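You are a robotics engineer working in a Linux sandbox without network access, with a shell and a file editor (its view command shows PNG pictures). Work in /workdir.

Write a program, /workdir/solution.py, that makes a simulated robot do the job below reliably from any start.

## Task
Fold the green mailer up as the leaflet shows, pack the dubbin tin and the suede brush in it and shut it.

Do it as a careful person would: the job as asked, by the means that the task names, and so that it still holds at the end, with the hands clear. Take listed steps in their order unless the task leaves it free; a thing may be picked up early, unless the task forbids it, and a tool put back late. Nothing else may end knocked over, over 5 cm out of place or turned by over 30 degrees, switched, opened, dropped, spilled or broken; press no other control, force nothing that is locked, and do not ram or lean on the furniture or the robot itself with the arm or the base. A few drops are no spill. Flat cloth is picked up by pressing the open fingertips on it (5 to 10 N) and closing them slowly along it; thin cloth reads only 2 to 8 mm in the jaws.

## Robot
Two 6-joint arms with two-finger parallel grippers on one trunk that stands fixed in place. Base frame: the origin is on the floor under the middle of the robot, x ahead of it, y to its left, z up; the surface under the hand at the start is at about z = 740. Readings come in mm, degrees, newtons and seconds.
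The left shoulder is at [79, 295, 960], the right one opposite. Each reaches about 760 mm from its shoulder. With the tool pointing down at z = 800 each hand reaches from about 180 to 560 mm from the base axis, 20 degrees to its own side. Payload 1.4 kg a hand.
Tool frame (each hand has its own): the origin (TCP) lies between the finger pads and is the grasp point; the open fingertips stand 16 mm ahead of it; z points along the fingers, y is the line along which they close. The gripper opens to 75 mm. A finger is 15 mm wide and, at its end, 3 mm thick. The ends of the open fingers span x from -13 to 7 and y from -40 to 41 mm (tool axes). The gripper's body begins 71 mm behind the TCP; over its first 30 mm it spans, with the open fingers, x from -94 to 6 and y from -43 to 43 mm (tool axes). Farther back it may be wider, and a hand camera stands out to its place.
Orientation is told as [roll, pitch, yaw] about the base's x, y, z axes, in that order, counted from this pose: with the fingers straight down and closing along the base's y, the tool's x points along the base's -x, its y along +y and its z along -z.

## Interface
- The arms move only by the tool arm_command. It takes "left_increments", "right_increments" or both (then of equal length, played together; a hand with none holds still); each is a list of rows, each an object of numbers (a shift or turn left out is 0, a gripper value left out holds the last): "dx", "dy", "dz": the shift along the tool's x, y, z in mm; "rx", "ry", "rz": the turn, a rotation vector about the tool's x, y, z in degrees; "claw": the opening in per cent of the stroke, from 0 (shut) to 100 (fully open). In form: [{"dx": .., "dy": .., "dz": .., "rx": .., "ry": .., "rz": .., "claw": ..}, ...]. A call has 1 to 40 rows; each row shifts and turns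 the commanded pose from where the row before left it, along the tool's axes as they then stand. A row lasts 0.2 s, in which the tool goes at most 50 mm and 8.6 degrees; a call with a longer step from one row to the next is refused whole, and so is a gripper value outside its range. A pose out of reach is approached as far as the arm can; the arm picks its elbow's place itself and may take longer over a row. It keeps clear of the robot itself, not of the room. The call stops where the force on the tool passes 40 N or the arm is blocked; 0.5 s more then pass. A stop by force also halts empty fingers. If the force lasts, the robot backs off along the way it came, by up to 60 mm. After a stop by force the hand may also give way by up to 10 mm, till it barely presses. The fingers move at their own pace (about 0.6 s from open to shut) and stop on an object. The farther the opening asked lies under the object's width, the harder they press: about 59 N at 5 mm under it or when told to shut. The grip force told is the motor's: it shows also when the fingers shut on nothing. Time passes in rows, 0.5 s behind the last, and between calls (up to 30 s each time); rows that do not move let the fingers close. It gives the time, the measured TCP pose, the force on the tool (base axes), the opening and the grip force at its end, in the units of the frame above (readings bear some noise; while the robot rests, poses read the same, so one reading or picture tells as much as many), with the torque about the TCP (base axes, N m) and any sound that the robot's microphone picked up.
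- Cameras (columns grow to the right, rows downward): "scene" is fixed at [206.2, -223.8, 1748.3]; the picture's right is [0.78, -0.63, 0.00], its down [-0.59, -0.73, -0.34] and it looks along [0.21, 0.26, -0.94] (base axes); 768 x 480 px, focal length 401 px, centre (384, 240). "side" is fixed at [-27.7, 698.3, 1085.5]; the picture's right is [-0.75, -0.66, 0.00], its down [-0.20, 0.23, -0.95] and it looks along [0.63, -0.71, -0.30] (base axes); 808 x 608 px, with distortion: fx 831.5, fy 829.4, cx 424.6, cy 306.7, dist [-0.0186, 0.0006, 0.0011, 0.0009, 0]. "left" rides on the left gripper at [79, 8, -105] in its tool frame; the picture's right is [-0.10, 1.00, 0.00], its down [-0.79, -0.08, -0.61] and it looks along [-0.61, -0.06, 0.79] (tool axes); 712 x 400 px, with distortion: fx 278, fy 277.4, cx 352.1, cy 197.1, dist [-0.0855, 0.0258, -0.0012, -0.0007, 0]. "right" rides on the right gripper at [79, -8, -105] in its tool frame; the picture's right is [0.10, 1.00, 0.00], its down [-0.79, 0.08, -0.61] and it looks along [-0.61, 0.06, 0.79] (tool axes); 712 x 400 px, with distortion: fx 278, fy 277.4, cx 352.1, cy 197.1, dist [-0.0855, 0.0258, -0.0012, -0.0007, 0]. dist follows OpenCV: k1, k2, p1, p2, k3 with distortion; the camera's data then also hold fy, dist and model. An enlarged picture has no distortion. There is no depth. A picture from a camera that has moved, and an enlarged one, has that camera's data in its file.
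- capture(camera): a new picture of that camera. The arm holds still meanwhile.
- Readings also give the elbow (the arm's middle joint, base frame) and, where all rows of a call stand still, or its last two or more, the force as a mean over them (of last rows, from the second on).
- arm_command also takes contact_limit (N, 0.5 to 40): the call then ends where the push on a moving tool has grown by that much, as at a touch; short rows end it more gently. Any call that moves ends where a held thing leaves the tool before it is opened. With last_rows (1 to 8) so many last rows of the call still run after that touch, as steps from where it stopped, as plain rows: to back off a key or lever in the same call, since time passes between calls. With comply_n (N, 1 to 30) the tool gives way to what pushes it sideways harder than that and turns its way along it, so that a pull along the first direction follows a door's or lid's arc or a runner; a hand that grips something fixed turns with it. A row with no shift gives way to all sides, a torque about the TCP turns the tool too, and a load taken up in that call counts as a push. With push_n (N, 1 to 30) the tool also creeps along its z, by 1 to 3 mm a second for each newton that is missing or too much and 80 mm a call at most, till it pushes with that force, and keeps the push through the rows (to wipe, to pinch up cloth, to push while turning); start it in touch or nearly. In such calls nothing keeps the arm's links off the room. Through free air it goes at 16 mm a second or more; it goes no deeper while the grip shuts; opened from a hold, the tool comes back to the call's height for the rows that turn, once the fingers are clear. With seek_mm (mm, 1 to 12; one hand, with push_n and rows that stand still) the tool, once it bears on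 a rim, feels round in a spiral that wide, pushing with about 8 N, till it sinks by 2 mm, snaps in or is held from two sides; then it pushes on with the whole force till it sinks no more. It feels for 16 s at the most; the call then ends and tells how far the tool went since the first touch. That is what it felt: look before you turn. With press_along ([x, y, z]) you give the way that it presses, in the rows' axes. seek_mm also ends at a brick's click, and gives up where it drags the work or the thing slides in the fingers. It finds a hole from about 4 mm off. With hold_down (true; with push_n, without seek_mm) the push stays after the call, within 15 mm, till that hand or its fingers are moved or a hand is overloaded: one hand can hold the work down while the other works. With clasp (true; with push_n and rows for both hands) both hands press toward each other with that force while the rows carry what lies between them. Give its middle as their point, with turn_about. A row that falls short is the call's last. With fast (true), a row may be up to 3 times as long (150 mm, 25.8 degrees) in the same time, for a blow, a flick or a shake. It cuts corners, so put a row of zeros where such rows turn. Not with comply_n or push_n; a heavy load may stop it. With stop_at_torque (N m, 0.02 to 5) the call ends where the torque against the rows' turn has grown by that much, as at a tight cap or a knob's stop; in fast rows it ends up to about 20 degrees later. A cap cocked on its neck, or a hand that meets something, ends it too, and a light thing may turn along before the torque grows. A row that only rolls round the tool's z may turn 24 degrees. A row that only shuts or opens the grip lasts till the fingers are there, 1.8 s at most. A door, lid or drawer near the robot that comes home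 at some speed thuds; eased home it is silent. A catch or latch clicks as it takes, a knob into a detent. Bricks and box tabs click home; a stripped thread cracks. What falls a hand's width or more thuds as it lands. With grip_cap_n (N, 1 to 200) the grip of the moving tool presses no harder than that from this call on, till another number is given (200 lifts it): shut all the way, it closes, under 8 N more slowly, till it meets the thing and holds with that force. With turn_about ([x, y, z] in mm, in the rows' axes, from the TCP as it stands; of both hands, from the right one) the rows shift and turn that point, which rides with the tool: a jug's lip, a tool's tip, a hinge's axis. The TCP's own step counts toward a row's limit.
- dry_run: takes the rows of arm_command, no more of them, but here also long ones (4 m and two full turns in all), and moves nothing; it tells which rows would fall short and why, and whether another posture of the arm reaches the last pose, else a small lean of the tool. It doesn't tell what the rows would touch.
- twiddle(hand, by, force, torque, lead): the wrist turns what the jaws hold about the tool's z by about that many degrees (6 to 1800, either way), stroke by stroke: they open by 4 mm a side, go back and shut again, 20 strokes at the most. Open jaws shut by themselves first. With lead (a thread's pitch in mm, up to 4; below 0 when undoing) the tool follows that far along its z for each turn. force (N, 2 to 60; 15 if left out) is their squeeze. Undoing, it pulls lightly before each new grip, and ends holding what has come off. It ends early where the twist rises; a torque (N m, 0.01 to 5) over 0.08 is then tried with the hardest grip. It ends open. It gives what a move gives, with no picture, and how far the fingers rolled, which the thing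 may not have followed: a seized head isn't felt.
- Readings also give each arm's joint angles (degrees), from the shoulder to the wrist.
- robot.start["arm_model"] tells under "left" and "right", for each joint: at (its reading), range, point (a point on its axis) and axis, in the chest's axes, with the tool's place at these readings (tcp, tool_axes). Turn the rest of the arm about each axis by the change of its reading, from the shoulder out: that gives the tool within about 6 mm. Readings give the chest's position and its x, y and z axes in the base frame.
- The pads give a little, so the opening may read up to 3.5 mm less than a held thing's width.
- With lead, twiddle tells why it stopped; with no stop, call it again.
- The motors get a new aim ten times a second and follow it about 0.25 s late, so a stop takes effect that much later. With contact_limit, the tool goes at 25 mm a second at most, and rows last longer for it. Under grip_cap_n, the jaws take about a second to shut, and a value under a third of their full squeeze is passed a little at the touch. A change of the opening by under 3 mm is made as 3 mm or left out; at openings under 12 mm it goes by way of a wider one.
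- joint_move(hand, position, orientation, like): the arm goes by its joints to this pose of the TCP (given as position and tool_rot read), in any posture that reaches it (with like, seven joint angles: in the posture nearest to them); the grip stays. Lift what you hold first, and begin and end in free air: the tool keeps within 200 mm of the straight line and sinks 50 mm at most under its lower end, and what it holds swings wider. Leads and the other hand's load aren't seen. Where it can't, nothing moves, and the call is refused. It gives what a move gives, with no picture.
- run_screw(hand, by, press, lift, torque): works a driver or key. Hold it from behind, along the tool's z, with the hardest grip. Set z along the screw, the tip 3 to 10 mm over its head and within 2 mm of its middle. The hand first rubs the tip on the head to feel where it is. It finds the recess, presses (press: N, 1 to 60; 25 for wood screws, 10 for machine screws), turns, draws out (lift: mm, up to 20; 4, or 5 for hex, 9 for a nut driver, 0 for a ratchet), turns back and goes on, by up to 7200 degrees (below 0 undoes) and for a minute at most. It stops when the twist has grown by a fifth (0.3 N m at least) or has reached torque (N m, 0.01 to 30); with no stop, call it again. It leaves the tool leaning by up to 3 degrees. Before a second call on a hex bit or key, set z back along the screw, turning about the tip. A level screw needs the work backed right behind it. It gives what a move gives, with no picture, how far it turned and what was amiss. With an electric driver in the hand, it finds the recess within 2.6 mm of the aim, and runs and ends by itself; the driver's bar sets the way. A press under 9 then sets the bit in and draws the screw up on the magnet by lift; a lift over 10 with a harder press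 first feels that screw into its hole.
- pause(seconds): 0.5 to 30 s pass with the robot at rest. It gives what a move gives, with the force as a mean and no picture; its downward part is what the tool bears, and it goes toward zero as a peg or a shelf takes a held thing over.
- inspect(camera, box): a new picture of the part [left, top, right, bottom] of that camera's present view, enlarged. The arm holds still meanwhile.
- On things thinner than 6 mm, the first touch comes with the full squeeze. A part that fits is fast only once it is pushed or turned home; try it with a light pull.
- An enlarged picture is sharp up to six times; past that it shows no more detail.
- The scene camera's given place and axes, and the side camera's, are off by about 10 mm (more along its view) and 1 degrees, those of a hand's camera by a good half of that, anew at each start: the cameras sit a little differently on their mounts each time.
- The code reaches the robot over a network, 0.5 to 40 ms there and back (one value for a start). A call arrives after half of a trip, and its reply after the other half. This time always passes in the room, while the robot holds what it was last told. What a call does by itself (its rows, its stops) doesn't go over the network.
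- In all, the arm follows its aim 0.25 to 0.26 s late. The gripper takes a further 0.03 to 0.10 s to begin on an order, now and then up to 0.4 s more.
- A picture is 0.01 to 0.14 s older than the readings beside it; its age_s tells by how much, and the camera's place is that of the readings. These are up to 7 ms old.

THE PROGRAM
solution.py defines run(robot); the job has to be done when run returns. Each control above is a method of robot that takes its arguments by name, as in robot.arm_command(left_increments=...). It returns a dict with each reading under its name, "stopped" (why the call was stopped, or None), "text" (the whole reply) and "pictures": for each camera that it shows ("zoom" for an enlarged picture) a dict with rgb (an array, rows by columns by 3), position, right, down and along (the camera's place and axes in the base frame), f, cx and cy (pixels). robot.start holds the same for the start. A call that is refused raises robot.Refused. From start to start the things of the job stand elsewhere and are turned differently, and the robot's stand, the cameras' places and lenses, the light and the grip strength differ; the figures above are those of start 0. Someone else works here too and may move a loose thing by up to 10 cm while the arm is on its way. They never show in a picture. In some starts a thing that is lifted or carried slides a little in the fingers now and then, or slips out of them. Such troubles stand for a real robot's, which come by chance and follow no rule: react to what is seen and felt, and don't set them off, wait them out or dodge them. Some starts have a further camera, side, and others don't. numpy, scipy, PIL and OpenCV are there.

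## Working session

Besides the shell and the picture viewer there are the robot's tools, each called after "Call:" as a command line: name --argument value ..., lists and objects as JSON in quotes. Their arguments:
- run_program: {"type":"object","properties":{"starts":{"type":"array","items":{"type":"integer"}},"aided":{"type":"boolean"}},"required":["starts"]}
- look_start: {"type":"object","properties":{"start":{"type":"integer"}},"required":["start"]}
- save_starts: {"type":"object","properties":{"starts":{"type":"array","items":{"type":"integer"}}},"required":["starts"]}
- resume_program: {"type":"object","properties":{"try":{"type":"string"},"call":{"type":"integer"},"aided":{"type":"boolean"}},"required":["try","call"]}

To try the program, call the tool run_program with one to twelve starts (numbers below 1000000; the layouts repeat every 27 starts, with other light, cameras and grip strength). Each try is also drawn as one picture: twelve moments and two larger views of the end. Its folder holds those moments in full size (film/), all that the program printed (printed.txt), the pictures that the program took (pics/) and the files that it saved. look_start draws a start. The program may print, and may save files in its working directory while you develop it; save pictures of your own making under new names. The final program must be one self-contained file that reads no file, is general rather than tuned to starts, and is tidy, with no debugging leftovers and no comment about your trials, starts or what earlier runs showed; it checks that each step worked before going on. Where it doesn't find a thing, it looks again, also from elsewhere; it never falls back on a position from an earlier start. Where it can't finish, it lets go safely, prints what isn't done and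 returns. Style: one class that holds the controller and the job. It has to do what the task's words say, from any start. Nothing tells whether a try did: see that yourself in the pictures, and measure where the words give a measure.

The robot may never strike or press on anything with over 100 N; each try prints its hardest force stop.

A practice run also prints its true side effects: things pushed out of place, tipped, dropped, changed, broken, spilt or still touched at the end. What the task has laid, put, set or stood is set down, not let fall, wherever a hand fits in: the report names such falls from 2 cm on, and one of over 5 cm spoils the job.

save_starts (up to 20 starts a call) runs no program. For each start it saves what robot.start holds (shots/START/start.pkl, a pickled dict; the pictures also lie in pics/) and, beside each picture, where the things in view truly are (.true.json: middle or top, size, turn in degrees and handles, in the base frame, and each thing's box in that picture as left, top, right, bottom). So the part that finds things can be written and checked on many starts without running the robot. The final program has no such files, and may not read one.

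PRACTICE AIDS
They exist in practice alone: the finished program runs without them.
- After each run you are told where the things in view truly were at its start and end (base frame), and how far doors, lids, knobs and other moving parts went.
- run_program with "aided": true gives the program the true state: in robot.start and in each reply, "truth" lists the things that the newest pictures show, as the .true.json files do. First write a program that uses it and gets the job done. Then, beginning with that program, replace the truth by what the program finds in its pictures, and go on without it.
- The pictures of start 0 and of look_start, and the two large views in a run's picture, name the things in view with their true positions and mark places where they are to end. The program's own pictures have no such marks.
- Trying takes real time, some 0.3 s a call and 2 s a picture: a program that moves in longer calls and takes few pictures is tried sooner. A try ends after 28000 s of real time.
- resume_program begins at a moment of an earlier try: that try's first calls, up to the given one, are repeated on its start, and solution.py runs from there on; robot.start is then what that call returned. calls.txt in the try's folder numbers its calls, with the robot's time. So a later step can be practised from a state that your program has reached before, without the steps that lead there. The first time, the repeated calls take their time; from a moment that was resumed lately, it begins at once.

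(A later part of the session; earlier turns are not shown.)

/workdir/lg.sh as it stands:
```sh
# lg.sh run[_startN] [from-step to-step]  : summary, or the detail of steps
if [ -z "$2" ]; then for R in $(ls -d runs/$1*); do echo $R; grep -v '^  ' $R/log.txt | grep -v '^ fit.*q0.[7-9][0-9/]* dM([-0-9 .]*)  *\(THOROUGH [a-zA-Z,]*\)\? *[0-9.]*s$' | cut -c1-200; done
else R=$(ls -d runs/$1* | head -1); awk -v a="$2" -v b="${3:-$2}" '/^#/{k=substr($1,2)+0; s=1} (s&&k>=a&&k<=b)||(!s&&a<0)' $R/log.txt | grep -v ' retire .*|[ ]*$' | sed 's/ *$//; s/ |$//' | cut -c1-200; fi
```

View /workdir/v/a.png

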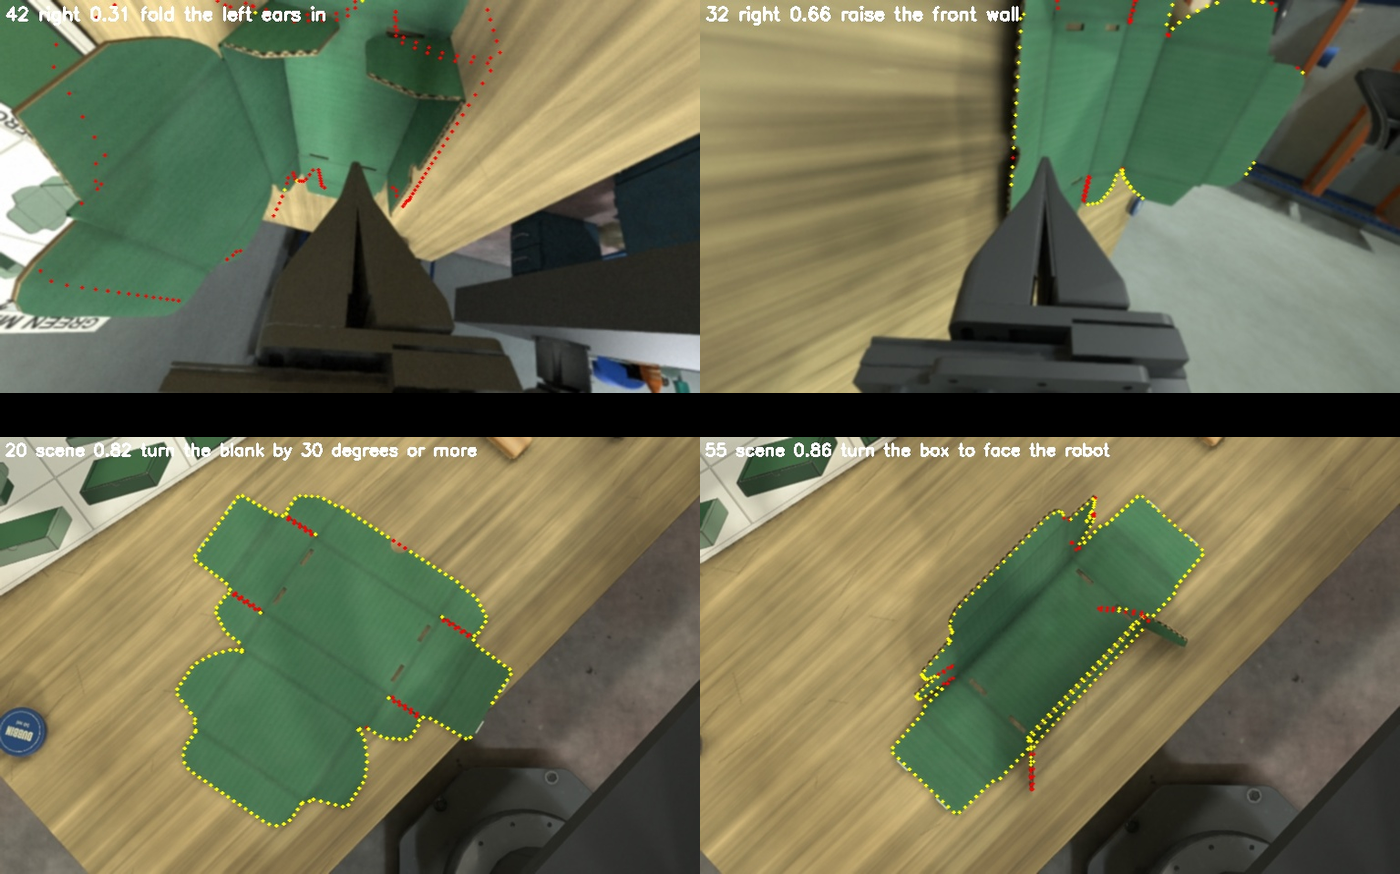

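```bash
cd /workdir && for f in t4.py t5.py t6.py t7.py; do echo "== $f"; head -c 900 $f; done; echo; cat dry.py | head -c 3000; sh lg.sh 075_start2 12 13 | head -12 | cut -c1-140
```

```text
== t4.py
import pickle,json,numpy as np,cv2
exec(open('src/a_head.py').read()+open('src/c_model.py').read())
M=MailerPacker; rows=[]
for s in (0,5,11,17,26,33):
    st=pickle.load(open(f'shots/{s}/start.pkl','rb')); v=M.prepare(st['pictures']['scene'])
    X,Y=np.meshgrid(np.arange(900,100,-4.),np.arange(600,-700,-4.),indexing='ij')
    px=M.project(v,v['eye'],v['axes'],np.stack([X,Y,X*0+740],-1)).astype(np.float32)
    c=cv2.remap(v['colour'],px,None,cv2.INTER_LINEAR); r,g,b=c.transpose(2,0,1); S=r+g+b+30
    f=lambda a,lo,hi:np.repeat(np.clip((a-lo)/(hi-lo),0,1)[...,None]*255,3,2)
    rows.append(np.hstack([c,f((r-g)/S,0,.14),f((g-b)/S,0,.2),f((r-g)/(np.abs(r-b)+10),0,.8)]))
    T={t['name']:t for t in json.load(open(f'shots/{s}/pics/000_scene.true.json'))['things']}
cv2.imwrite('v/a.png',np.vstack(rows).astype(np.uint8)[...,::-1])
== t5.py
import pickle,json,time,sys
exec(''.join(open(f'src/{n}.py').read() for n in ('a_head','b_arms','c_model','d_vision')))
np.set_printoptions(precision=1,suppress=True,linewidth=200)
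class R: pass
sh={1:[],-1:[]}; ims=[]
for s in range(40):
    r=R(); r.start=st=pickle.load(open(f'shots/{s}/start.pkl','rb')); m=MailerPacker(r); t=time.time()
    T={t['name']:t for t in json.load(open(f'shots/{s}/pics/000_scene.true.json'))['things']}
    v=m.prepare(st['pictures']['scene']); q=m.fit_mailer(v,search=(150,180)); o='%2d q%.2f'%(s,q or 0)
    M=T['green mailer']; e=m.state[:2]-M['centre'][:2]; o+=f" e{e} {wrap(m.state[2]-M['yaw']):.1f}"
    for n,k,c in (('tin','dubbin tin',(480,250)),('brush','suede brush',(520,-250))):
        cc,p=m.find_thing(v,n,c,240); o+=f' {n} {cc:.2f}'
        if k in T: o+=f" {p[:2]-T[k]['centre'][:2]-e}"+(f" {wrap(p[2]-T[k]['yaw'],180):.0f}" if n=='brush' else '')
 == t6.py
import model as M, dry, numpy as np, itertools
S=dry.S
Mi=np.diag([-1,1,1.]); My=np.diag([1,-1,1.])
poses=((430,40,-95),(465,-30,-85))
W=[]
for pose in poses:
    w=[]
    for p,R,op in(((54,-36,21),S.lean(-15,58,-105),0),((55,35,21),S.lean(-32,58,-122),0),((85,0,10),S.wall_hand(0),34),((99,0,70),S.wall_hand(-4),5),((85,0,60),S.wall_hand(0),30),((55,-52,30),S.lean(-60,45,-120),0)):
        R=S.spin(pose[2])@R; w.append(M.arm_parts('right',S.spin(pose[2])@p+[*pose[:2],740]-R@S.TIP,R,op)[0])
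    W.append(w)
def ev(v,vb=0):
    x,y,az,t,cam=v; w=[]; lr=[]
    for pose,ws in zip(poses,W):
        R=S.spin(pose[2])@Mi@S.lean(az,t,cam)@My; tip=S.spin(pose[2])@Mi@[x,y,3]+[*pose[:2],740]
        a,q,e=M.arm_parts('left',tip-R@S.TIP,R,0); a.pop('upper')
        for A in(dict(F=88,B=89,lid=3,tuck=-3,lfe=92,lbe=92,LO=90,LT=80,LI=99),dict(F=88,B=80,lid=0,tuck=-5,lfe=-10,lbe=-10)):
            mp=M.m== t7.py
from dry import go
import sys
P=(445,30,-90)
go((420,40,180),{},'lift_tuck',1)
go((420,40,180),dict(lid=18),'break_creases',1)
go((420,40,180),dict(F=20,B=31,lid=30,tuck=-5),'raise_front',1)
A=dict(F=86,B=87,lid=2,tuck=-5,lfe=-13,lbe=-13,rfe=-13,rbe=-13)
go((420,40,180),A,'swing_box',(445,30,-90))
for P in((420,40,-97),(470,-40,-83)):
    for s in(1,-1): go(P,A,'fold_ears',s)
P=(445,30,-90)
A.update(lfe=92,lbe=92,rfe=92,rbe=92)
go(P,A,'curl_flap',1)
go(P,{**A,'RT':62,'RI':8},'raise_side',1)
go(P,{**A,'RO':42,'RT':45,'RI':8,'F':76,'B':76},'square_walls',1)
go(P,{**A,'RO':90,'RT':80,'RI':99},'roll_wall',1)
A.update(RO=90,RT=80,RI=99,LO=90,LT=80,LI=99)
go(P,A,'pack','brush',things=dict(brush=(500,-250,20)),fing=1,lim=3)
go(P,A,'pack','tin',things=dict(brush=(450,0,0),tin=(450,300,0)),fing=1,lim=3)
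go(P,A,'fold_wing',1)
A.update(lw=100,rw=100)
go(P,A,'swing_box',(435,0,0))
go((435,0,0),A,'be
"""offline: run steps of the real program on an ideal robot; report clearances.  import dry; dry.go(pose, angles, 'step', args)"""
import os,pickle,sys,importlib,numpy as np,glob
import model as M
from scipy.spatial.transform import Rotation as Rot
src=''.join(open(f).read() for f in sorted(glob.glob('/workdir/src/?_*.py'))); S=type(sys)('S'); exec(compile(src,'S','exec'),S.__dict__)
NM={'front':'F','back':'B','lid':'lid','tuck':'tuck'}
for w in('left','right'): NM.update({f'{w} front ear':w[0]+'fe',f'{w} back ear':w[0]+'be',f'{w} outer':w[0].upper()+'O',f'{w} top':w[0].upper()+'T',f'{w} inner':w[0].upper()+'I',f'{w} wing':w[0]+'w'})
class Rb: start=pickle.load(open('/workdir/shots/0/start.pkl','rb')); Refused=ValueError
class D(S.MailerPacker):
    def __init__(s,pose,A,lim=8,show=(),fing=False):
        s.op={1:0,-1:0}; s.command={k:(np.array([310,-400*k,971.]),S.DOWN) for k in(1,-1)}; c=dict(s.command); super().__init__(Rb); s.q={1:None,-1:None}
        s.state[:3]=pose; s.goal=''; s.lim=lim; s.n=0; s.show=show; s.fing=fing; s.ims=[]; s.arm={}; s.edge=250; s.lead=1
        for n,k in S.CREASES.items(): s.state[k]=A.get(NM[n],0)
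    def reading(s,side): return s.command[side]
    def opening(s,side): return s.op[side]
    def glance(s,side): s.use_frame(s.state,s.mirror)
    def wait(s,t): pass
    def check_grip(s,*a): pass
    def bear_down(s,*a,**k): pass
    def place_arm(s,side,p): s.command[side]=(p+S.UP*756,S.DOWN); s.busy.discard(side); s.arm.pop(side,None)
    def touch(s,side,x,y,level=0): s.fly(side,[(x,y,level+30),(x,y,level)]); return level
    def rows(s,side,*a,**k): s.c0=s.command[side]; return super().rows(side,*a,**k)
    def send(s,side,rows,**o):
        s.busy.add(side); s.n+=1; h=S.HANDS[side]
        for r in rows:
            if 'claw' in r: s.op[side]=r['claw']*.75
        p,R=s.c0 if rows and 'dy' in rows[0] else s.command[side]; worst={}
        mp=M.mailer_parts({NM[n]:s.state[k] for n,k in S.CREASES.items()},np.array([*s.state[:2],740.]),S.spin(s.state[2]))
        for n,t in s.things.items(): mp[n]=s.in_room([(*c,z) for c in S.THINGS[n][0] for z in(0,S.THINGS[n][1][1])],t)
        def note(k,d):
            if k not in worst or d<worst[k][0]: worst[k]=(d,s.to_frame(side,p,R)[0].round().astype(int).tolist())
        for r in rows:
            if 'dy' not in r and r is not rows[0]: continue
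            p=p+R@[r.get(k,0) for k in('dx','dy','dz')]; R=R@S.turn([r.get(k,0) for k in('rx','ry','rz')])
            a,s.q[side],e=M.arm_parts(h,p,R,s.op[side],s.q[side]); s.arm[side]=a
            if e>3: note('UNREACH',-e)
            if abs(s.q[side][6])>112: note('j7',-abs(s.q[side][6]))
            for d,x,y in M.nearest({k:v for k,v in a.items() if k not in('upper',) and (s.fing or k[:2] not in('f+','f-'))},mp,s.lim): note(f'{x}/{y}',d)
            low=min((v[:,2].min()-740,k) for k,v in a.items() if k[:2] not in('f+','f-'))
            if low[0]<8: note('bench/'+low[1],low[0])
            for d,x,y in M.nearest(a,{'beam':#12 t476.9 [F=77 B=74 lid=3 tk=-2 lfe=-12 rfe=92 rbe=83 M=436,52,-89] -> fold the left ears in
  [484] r hold_base.fly (59 -10 110) e(1 0 0) F(1 -2 0) o0
  fit42 right q0.31/135 dM(-4 -4 -0.1) [ 1.   2.4 -0.1 -4.3 -6.7 -4.4] OFF lfe:-0/-12  0.2s
!! fold the left ears in: the mailer is not where it was
 fit43 scene q0.96/271 dM(-4 -4 -0.1)  OFF lfe:-0/-12  0.1s
#13 t490.9 [F=77 B=74 lid=3 tk=-2 lfe=-12 rfe=92 rbe=83 M=436,52,-89] -> fold the left ears in
  [496] r hold_base.fly (60 -13 109) e(0 3 1) F(2 -2 0) o0
  fit44 right q0.97/114 dM(-3 0 -0.6) [ 0.2  1.5 -0.7 10.3  5.8  1.9] OFF lfe:-0/-12  0.3s
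  [498] r hold_base (44 -12 60) e(-2 7 0) F(2 -2 0) o0
  [500] r hold_base.pin. (37 -5 16) e(-1 1 -1) F(1 0 2) o0
  [502] r hold_base.pin. (36 -4 5) e(0 0 0) F(0 -2 0) o0 |  stopped in row 7 (right hand): the force
  [505] r hold_base.pin. (39 -9 0) e(24 -25 -20) F(2 -2 23) o0 | M=436,53,-89
```

```bash
cd /workdir && cat src/a_head.py src/b_arms.py
```

```text
"""Fold the green mailer, pack the dubbin tin and the suede brush in it and shut it.

Lengths are in mm and angles in degrees.  The mailer's own frame has its origin on the
bench under the middle of the base panel, y toward the lid and z up.  A side is +1 for
the right and -1 for the left, both of the mailer and of the robot.
"""
from collections import Counter
from contextlib import suppress
from itertools import product

import cv2
import numpy as np
from scipy.spatial.transform import Rotation

BENCH = 740.0
CARD = 3.0
HANDS = {1: "right", -1: "left"}
UP = np.array([0.0, 0.0, 1.0])
TIP = np.array([0.0, 0.0, 16.0])
DOWN = np.diag([-1.0, 1.0, -1.0])


def unit(v):
    return np.asarray(v, float) / np.linalg.norm(v)


def turn(vector):
    return Rotation.from_rotvec(vector, degrees=True).as_matrix()


def spin(angle):
    return turn(UP * angle)


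def rotvec(matrix):
    return Rotation.from_matrix(matrix).as_rotvec(degrees=True)


def wrap(angle, period=360):
    return (angle + period / 2) % period - period / 2


def heading(angle):
    return np.array([np.cos(np.radians(angle)), np.sin(np.radians(angle)), 0.0])


def lean(toward, tilt, camera):
    """A hand whose wrist leans by tilt toward one heading, its camera at another."""
    return turn(heading(toward + 90) * tilt) @ spin(camera - 180) @ DOWN


def wall_hand(outward, back=27):
    """A hand astride a side wall, leaning back toward the robot and out from the box."""
    return turn([0, outward, 0]) @ lean(-90, back, -90)


def tuck_hand(tilt, camera=180, skew=20):
    """A hand astride the tuck flap, leaning toward the box's front and toward its own camera."""
    return lean(-90, tilt, camera) @ turn([0, -skew, 0])


def upright(angle):
    """The direction that rises by this angle from the mailer's y."""
    return np.array([0.0, np.cos(np.radians(angle)), np.sin(np.radians(angle))])


def tuck_edge(front, back, lid, tuck, width=42.4):
    """A point on the tuck flap while the front wall lies on the bench and the rest is lifted."""
    links = zip((107, 49.1, 103.5, width), np.cumsum([front, back, lid, tuck]))
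    return (0, -53.5, CARD / 2) + sum(length * upright(angle) for length, angle in links)


def on_tuck(ajar, tuck=0, along=0, off=0):
    """A point along the tuck flap and off its outer face, while the lid stands ajar by this angle."""
    way = 180 - ajar + tuck
    return (0, 53.5, 50.6) + 103.5 * upright(180 - ajar) + along * upright(way) + off * upright(way - 90)


def oblong(x0, x1, y0, y1):
    return [(x0, y0), (x1, y0), (x1, y1), (x0, y1)]


def die_line():
    """The blank's panels: parent, a point of the crease, the crease's axis, outline."""
    ear = np.array([(84.8, 56.5), (129.6, 56.5), (133.4, 60.5), (133.4, 83.4), (108.7, 97.7), (84.8, 99)])
    wing = [(76.8, 105.3), (89, 108.5), (106, 127), (116.6, 148.3), (116.6, 185.1), (76.8, 199.5)]
    tuck = np.array([(72.3, 206.1), (72.3, 228), (70.7, 235), (66.2, 242), (59, 247), (51, 248.5)])
    panels = {
        "base": (None, (0, 0), (0, 0), oblong(-88.2, 88.2, -53.5, 53.5)),
        "front": ("base", (0, -53.5), (-1, 0), oblong(-84.8, 84.8, -101, -53.5)),
        "back": ("base", (0, 53.5), (1, 0), oblong(-84.8, 84.8, 53.5, 102.6)),
        "lid": ("back", (0, 102.6), (1, 0), oblong(-76.8, 76.8, 102.6, 206.1)),
        "tuck": ("lid", (0, 206.1), (1, 0), np.vstack([tuck, tuck[::-1] * (-1, 1)])),
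    }
    for side, word in HANDS.items():
        for name, parent, x, outline in (
                ("front ear", "front", 84.8, ear[::-1] * (1, -1)),
                ("back ear", "back", 84.8, ear),
                ("outer", "base", 88.2, oblong(88.2, 137.3, -53.5, 53.5)),
                ("top", f"{word} outer", 137.3, oblong(137.3, 144, -50.2, 50.2)),
                ("inner", f"{word} top", 144, [(144, -49.7), (189.8, -47), (189.8, 47), (144, 49.7)]),
                ("wing", "lid", 76.8, wing)):
            panels[f"{word} {name}"] = (parent, (side * x, 0), (0, -side), np.array(outline)[::side] * (side, 1))
    return {name: (*rest, np.array(outline, float)) for name, (*rest, outline) in panels.items()}


PANELS = die_line()

# The estimated state: the mailer's x, y and yaw, the angle of each crease, and the errors
# (a turn and a shift) of the right hand, the left hand and the scene camera (0).
POSE = slice(0, 3)
CREASES = {name: 3 + index for index, name in enumerate(list(PANELS)[1:])}
ERRORS = {1: slice(19, 25), -1: slice(25, 31), 0: slice(31, 37)}

# Outline seen from above, and the heights between which the thing shows its colour.
THINGS = {
    "tin": (np.array([27 * heading(angle)[:2] for angle in range(0, 360, 15)]), (0, 20)),
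    "brush": (np.array(oblong(-47.5, 47.5, -17, 17)), (10, 24)),
}
CELL = 4.0
ROOM = (np.array([100.0, -600.0]), np.array([900.0, 600.0]))
GOOD_FIT = 0.6
LONG_ARMED = ("front", "back", "lid")
CHAINS = (("back", "lid"), ("right outer", "right inner"), ("left outer", "left inner"))

# A finger's cross-sections (z from the tip, span in x, thickness), and the peaks of the open fingers.
FINGER = ((2, (-9, 7), 3), (-24, (-31, 8), 7), (-50, (-56, 8), 17))
FINGERTIPS = np.array([(5.0, -40.0, 0.0), (5.0, 40.0, 0.0)])
# The arm's links from the shoulder out, and from the last joints' crossing to the fingertips (tool axes).
SHOULDER, UPPER_ARM, FOREARM, WRIST, KNUCKLE = 20.0, 264.0, 252.0, 74.0, np.array([45.0, 0.0, 181.0])
REACH, WRIST_RANGE = 504.0, (-69.0, 97.0)
JOINT_STIFFNESS = {0: 250e3, 1: 300e3, 3: 300e3, 4: 18e3, 5: 25e3, 6: 8e3}

# The angles between which each kind of crease can come to rest.
SPANS = {"front": (-3, 108), "back": (-3, 108), "lid": (-60, 96), "tuck": (-18, 126), "ear": (-66, 120),
         "outer": (-6, 108), "top": (-6, 96), "inner": (-50, 114), "wing": (-18, 126)}

# For sliding the flat blank: its centre of friction and the friction's mean radius, and
# spots on its right half where a fingertip can turn it, each with the way to push.
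BLANK_CENTRE, BLANK_GYRATION, BLANK_RADIUS = np.array([0.0, 52.0, 0.0]), 125.0, 215.0
PUSHES = (((168, -48.3, 0), (0, 1, 0)), ((168, 48.3, 0), (0, -1, 0)), ((72.3, 220, 0), (-1, 0, 0)))
GRIP_TILT = 34
TRIES = 5


class MailerPacker:
    """The controller of the two arms, and the job."""


    def __init__(self, robot):
        self.robot, self.reply = robot, robot.start
        self.arms, self.chest = robot.start["arm_model"], np.array(robot.start["chest position"], float)
        self.command = {side: self.reading(side) for side in HANDS}
        self.point = dict.fromkeys(HANDS, np.zeros(3))
        self.mount = dict.fromkeys(HANDS, np.zeros(3))
        self.busy, self.holding, self.clicks = set(), {}, Counter()
        self.state = np.r_[450.0, np.zeros(36)]
        self.spread = np.diag(np.r_[999, 999, 360, [0.3] * 16, ([3] * 3 + [4] * 3) * 2, [0.8] * 3, [9] * 3] ** 2.0)
        self.unsure, self.random = set(), np.random.default_rng(0)
        self.cells = np.stack(np.meshgrid(*(np.arange(a, b, CELL) for a, b in zip(*ROOM)), indexing="ij"), -1)
        self.bare = np.zeros(self.cells.shape[:2], bool)
        self.wood, self.things, self.contents, self.tries = {}, {}, {}, Counter()
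        self.use_frame((0, 0, 0))
        self.build_model()

    # ------------------------------------------------------------ the arms

    def reading(self, side):
        hand = HANDS[side]
        rotation = Rotation.from_euler("xyz", self.reply[f"{hand}_tool_rot"], degrees=True).as_matrix() @ DOWN
        return np.array(self.reply[f"{hand}_position"], float), rotation

    def opening(self, side):
        return self.reply[f"{HANDS[side]}_opening"]

    def shoulder(self, side):
        return self.chest + np.multiply(self.arms[HANDS[side]]["point"][0], (1, 1, 0))

    def overreach(self, side, tips, rotations):
        """How far these poses of the fingertips in the room lie beyond the elbow's or the wrist's range."""
        fingers = rotations[..., 2]
        knuckle = tips - rotations @ KNUCKLE - self.shoulder(side)
        radius = np.linalg.norm(knuckle[..., :2], axis=-1)
        pitch = np.arctan2(fingers[..., 2], (fingers[..., :2] * knuckle[..., :2]).sum(-1) / radius)
        out, up = radius - SHOULDER - WRIST * np.cos(pitch), knuckle[..., 2] - WRIST * np.sin(pitch)
        span = np.hypot(out, up)
        droop = np.arccos(np.clip((span ** 2 + FOREARM ** 2 - UPPER_ARM ** 2) / (2 * span * FOREARM), -1, 1))
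        bend = np.degrees(np.arctan2(up, out) - droop - pitch)
        return np.maximum(span - REACH, 2 * np.maximum(bend - WRIST_RANGE[1], WRIST_RANGE[0] - bend))

    def within_reach(self, side, point, rotation):
        """The hand's turn, leaned to or from the shoulder as far as it takes to reach the point."""
        home = self.basis.T @ (self.shoulder(side) - self.origin) - point
        axis = unit(np.cross(UP, home))
        for angle in sorted(range(-30, 41), key=abs):
            position, facing = self.to_robot(side, point, turn(axis * angle) @ rotation)
            if self.overreach(side, position + facing @ TIP, facing) < 0:
                return turn(axis * angle) @ rotation
        return rotation

    def use_frame(self, pose, mirror=1):
        """Give all places in this frame from now on.  Steps are written for the right hand and mirrored."""
        self.origin, self.mirror = np.array([pose[0], pose[1], BENCH]), mirror
        self.basis = spin(pose[2]) * (mirror, 1, 1)

    def to_frame(self, side, position, rotation):
        """The working point and the turn of a hand in the frame, from a pose as the robot tells it."""
        error = self.state[ERRORS[side]]
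        turned = self.basis.T @ rotation @ turn(error[:3]) * (1, self.mirror, 1)
        tip = position + rotation @ (TIP + error[3:])
        return self.basis.T @ (tip - self.origin) + turned @ self.point[side], turned

    def to_robot(self, side, point, turned):
        error = self.state[ERRORS[side]]
        rotation = (self.basis @ turned * (1, self.mirror, 1)) @ turn(-error[:3])
        tip = self.origin + self.basis @ (point - turned @ self.point[side])
        return tip - rotation @ (TIP + error[3:]), rotation

    def tip(self, side):
        return self.to_frame(side, *self.reading(side))[0]

    def aim(self, side):
        return self.to_frame(side, *self.command[side])[0]

    def attitude(self, side):
        return self.to_frame(side, *self.command[side])[1]

    def use_finger(self, side, rotation, opening, toward):
        """Work with the end of the finger that lies in this direction."""
        self.point[side] = np.array([0, np.sign(rotation[:, 1] @ toward) * opening / 2, 0])

    def rows(self, side, points, rotations=None, step=30):
        """Rows that take the working point through these points, with one turn for all or one for each."""
        points = np.reshape(points, (-1, 3)).astype(float)
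        rotations = np.broadcast_to(self.attitude(side) if rotations is None else rotations, (len(points), 3, 3))
        rows = []
        for point, rotation in zip(points, rotations):
            start, turned = self.to_frame(side, *self.command[side])
            swing = rotvec(turned.T @ self.within_reach(side, point, rotation))
            count = int(max(np.linalg.norm(point - start) / step, np.linalg.norm(swing) / 7)) + 1
            for share in np.arange(1, count + 1) / count:
                here, facing = self.command[side]
                there, next_facing = self.command[side] = self.to_robot(
                    side, start + (point - start) * share, turned @ turn(swing * share))
                change = np.r_[facing.T @ (there - here), rotvec(facing.T @ next_facing)]
                rows.append(dict(zip(("dx", "dy", "dz", "rx", "ry", "rz"), change.tolist())))
        return rows

    def send(self, side, rows, **options):
        """Play the rows.  Tells whether a touch ended them; any other stop ends the step."""
        self.busy.add(side)
        for first in range(0, len(rows), 40):
            self.reply = self.robot.arm_command(**{f"{HANDS[side]}_increments": rows[first:first + 40]}, **options)
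            self.clicks[side] += str(self.reply.get("heard")).count("click")
            if self.reply["stopped"]:
                self.command = {each: self.reading(each) for each in HANDS}
                if "contact_limit" in options:
                    return True
                raise RuntimeError(f"the {HANDS[side]} hand was stopped")
            if any(key.startswith(f"{HANDS[side]} hand out of reach") for key in self.reply):
                shortfall = np.linalg.norm(self.aim(side) - self.tip(side))
                self.command[side] = self.reading(side)
                if shortfall > 20:
                    raise RuntimeError(f"the {HANDS[side]} hand fell short")
        return False

    def move(self, side, points, rotations=None, opening=None, step=30, rest=0, **options):
        rows = self.rows(side, points, rotations, step) + [{"dx": 0.0}] * rest
        if opening is not None:
            rows = [{**row, "claw": opening / 0.75} for row in rows]
        return self.send(side, rows, **options)

    def shift(self, side, offset, **options):
        return self.move(side, self.aim(side) + offset, **options)

    def fly(self, side, points, rotations=None, opening=None):
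        """Move through free air, and see to it that the hand arrives."""
        self.move(side, points, rotations, opening, step=38, rest=2)
        goal, rotation = self.to_frame(side, *self.command[side])
        for attempt in range(3):
            point, turned = self.to_frame(side, *self.reading(side))
            if np.linalg.norm(point - goal) < 4 and np.linalg.norm(rotvec(turned.T @ rotation)) < 1.8:
                return
            if attempt:
                self.command[side] = self.reading(side)
            self.move(side, goal, rotation, rest=3)

    def steer(self, side, points, rotations=None, beside=None, tolerance=3, tries=2):
        """Follow the points under load, making up for the arm's give and for the other hand's."""
        points = np.reshape(points, (-1, 3))
        rotations = np.broadcast_to(self.attitude(side) if rotations is None else rotations, (len(points), 3, 3))
        lead, anchor = self.aim(side) - self.tip(side), beside and self.tip(beside)

        def carried(point):
            return point + (self.tip(beside) - anchor) * (1, 1, 0) if beside else point

        for point, rotation in zip(points, rotations):
            for _ in range(tries):
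                self.move(side, carried(point) + lead, rotation, step=10)
                miss = carried(point) - self.tip(side)
                lead, stiff = lead + 0.7 * miss, rotation[:, 2]
                sideways = lead - stiff * (lead @ stiff)
                lead = sideways * min(1, 22 / np.linalg.norm(sideways)) + stiff * np.clip(lead @ stiff, -5, 5)
                if np.linalg.norm(miss) < tolerance:
                    break

    def jaws(self, side, opening):
        self.holding.pop(side, None)
        self.send(side, [{"claw": opening / 0.75}])

    def grip(self, side, force, thinnest=0, thickest=75):
        """Shut the fingers with this force, and check what they hold."""
        self.holding[side] = min(75, thickest + 12)
        self.send(side, [{"claw": 0.0}] * 7, grip_cap_n=force)
        if self.opening(side) > thickest:
            self.wait(1)
        self.check_grip(side, thinnest, thickest)

    def check_grip(self, side, thinnest, thickest):
        if not thinnest <= self.opening(side) + 0.5 <= thickest + 1:
            raise RuntimeError(f"the {HANDS[side]} hand does not hold what it should")

    def wait(self, seconds):
        self.reply = self.robot.pause(seconds=seconds)

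    def bear_down(self, side, force, **options):
        """Command the pose that makes the soft arm press down with this force and stay as it stands."""
        arm, angles = self.arms[HANDS[side]], self.reply[f"{HANDS[side]}_joint angles"]
        position, facing = self.reading(side)
        point, turned = self.to_frame(side, position, facing)
        rotation, shift, lead, bend = np.eye(3), self.chest, -0.05 * force * UP, np.zeros(3)
        for joint, stiffness in JOINT_STIFFNESS.items():
            axis, pivot = unit(arm["axis"][joint]), np.array(arm["point"][joint])
            lever = np.cross(rotation @ axis, position + facing @ TIP - rotation @ pivot - shift)
            give = -force * lever[2] / stiffness
            lead, bend = lead + lever * give, bend + rotation @ axis * np.degrees(give)
            swing = turn(axis * (angles[joint] - arm["at"][joint]))
            rotation, shift = rotation @ swing, rotation @ (pivot - swing @ pivot) + shift
        self.move(side, point + lead @ self.basis * (1, 1, 0.8), turn(bend @ self.basis * self.mirror) @ turned,
                  step=4, **options)

    def downward(self, side):
        return (-self.command[side][1][2]).tolist()

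    def touch(self, side, x, y, level=0):
        """Lower the working point onto the surface at about this height, and tell where it was met."""
        self.fly(side, [(x, y, level + 30), (x, y, level + 12)])
        for limit in (4, 6, 9):
            stopped = self.move(side, (x, y, level - 14), step=3, contact_limit=limit)
            if not stopped or self.tip(side)[2] < level + 6:
                break
        self.command[side] = self.reading(side)
        if not level - 9 < self.tip(side)[2] < level + 12:
            raise RuntimeError("the fingertip does not meet the surface where it should")
        return self.tip(side)[2]

    def pin(self, side, x, y, force):
        """Hold the card down at this spot until the hand is lifted."""
        self.touch(side, x, y, CARD)
        self.bear_down(side, force, rest=2, push_n=force, hold_down=True, press_along=self.downward(side))

    def lift(self, side, offset):
        """Take the hand off what it presses on; pressing has moved its command by an untold amount."""
        point, rotation = self.to_frame(side, *self.reading(side))
        self.move(side, [point + UP * 12, point + UP * 12 + offset], rotation, step=20, rest=2)
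        self.command[side] = self.reading(side)

    def retire(self, side):
        """Let go, draw the hand back along its fingers, and take it out of the scene camera's view."""
        if side in self.holding:
            self.jaws(side, self.holding[side])
        self.point[side] = np.zeros(3)
        self.use_frame((0, 0, 0))
        back = -self.attitude(side)[:, 2]
        near = np.linalg.norm(self.tip(side)[:2] - self.state[:2]) < 170
        rise = (205 if near else 130) - self.tip(side)[2]
        if rise > 10:
            way = unit(back + UP)
            with suppress(RuntimeError):
                self.move(side, [self.aim(side) + back * 30, self.aim(side) + back * 15 + way * max(rise, 30) / way[2]])
            self.command[side] = self.reading(side)
        home = np.array([310.0, -400.0 * side, 215.0])
        with suppress(RuntimeError):
            self.move(side, home, lean(0, 0, 180), step=38)
        self.place_arm(side, home)

    def place_arm(self, side, point):
        """Go by the joints to an upright pose, which also makes the command known exactly."""
        position, like = point + UP * (BENCH + TIP[2]), self.arms[HANDS[side]]["at"]
        self.reply = self.robot.joint_move(hand=HANDS[side], position=position.tolist(), orientation=[0, 0, 0],
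                                           like=[*like[:4], 70, 90, 0])
        self.command[side] = self.reading(side) if self.reply["stopped"] else (position, DOWN)
        self.busy.discard(side)
```

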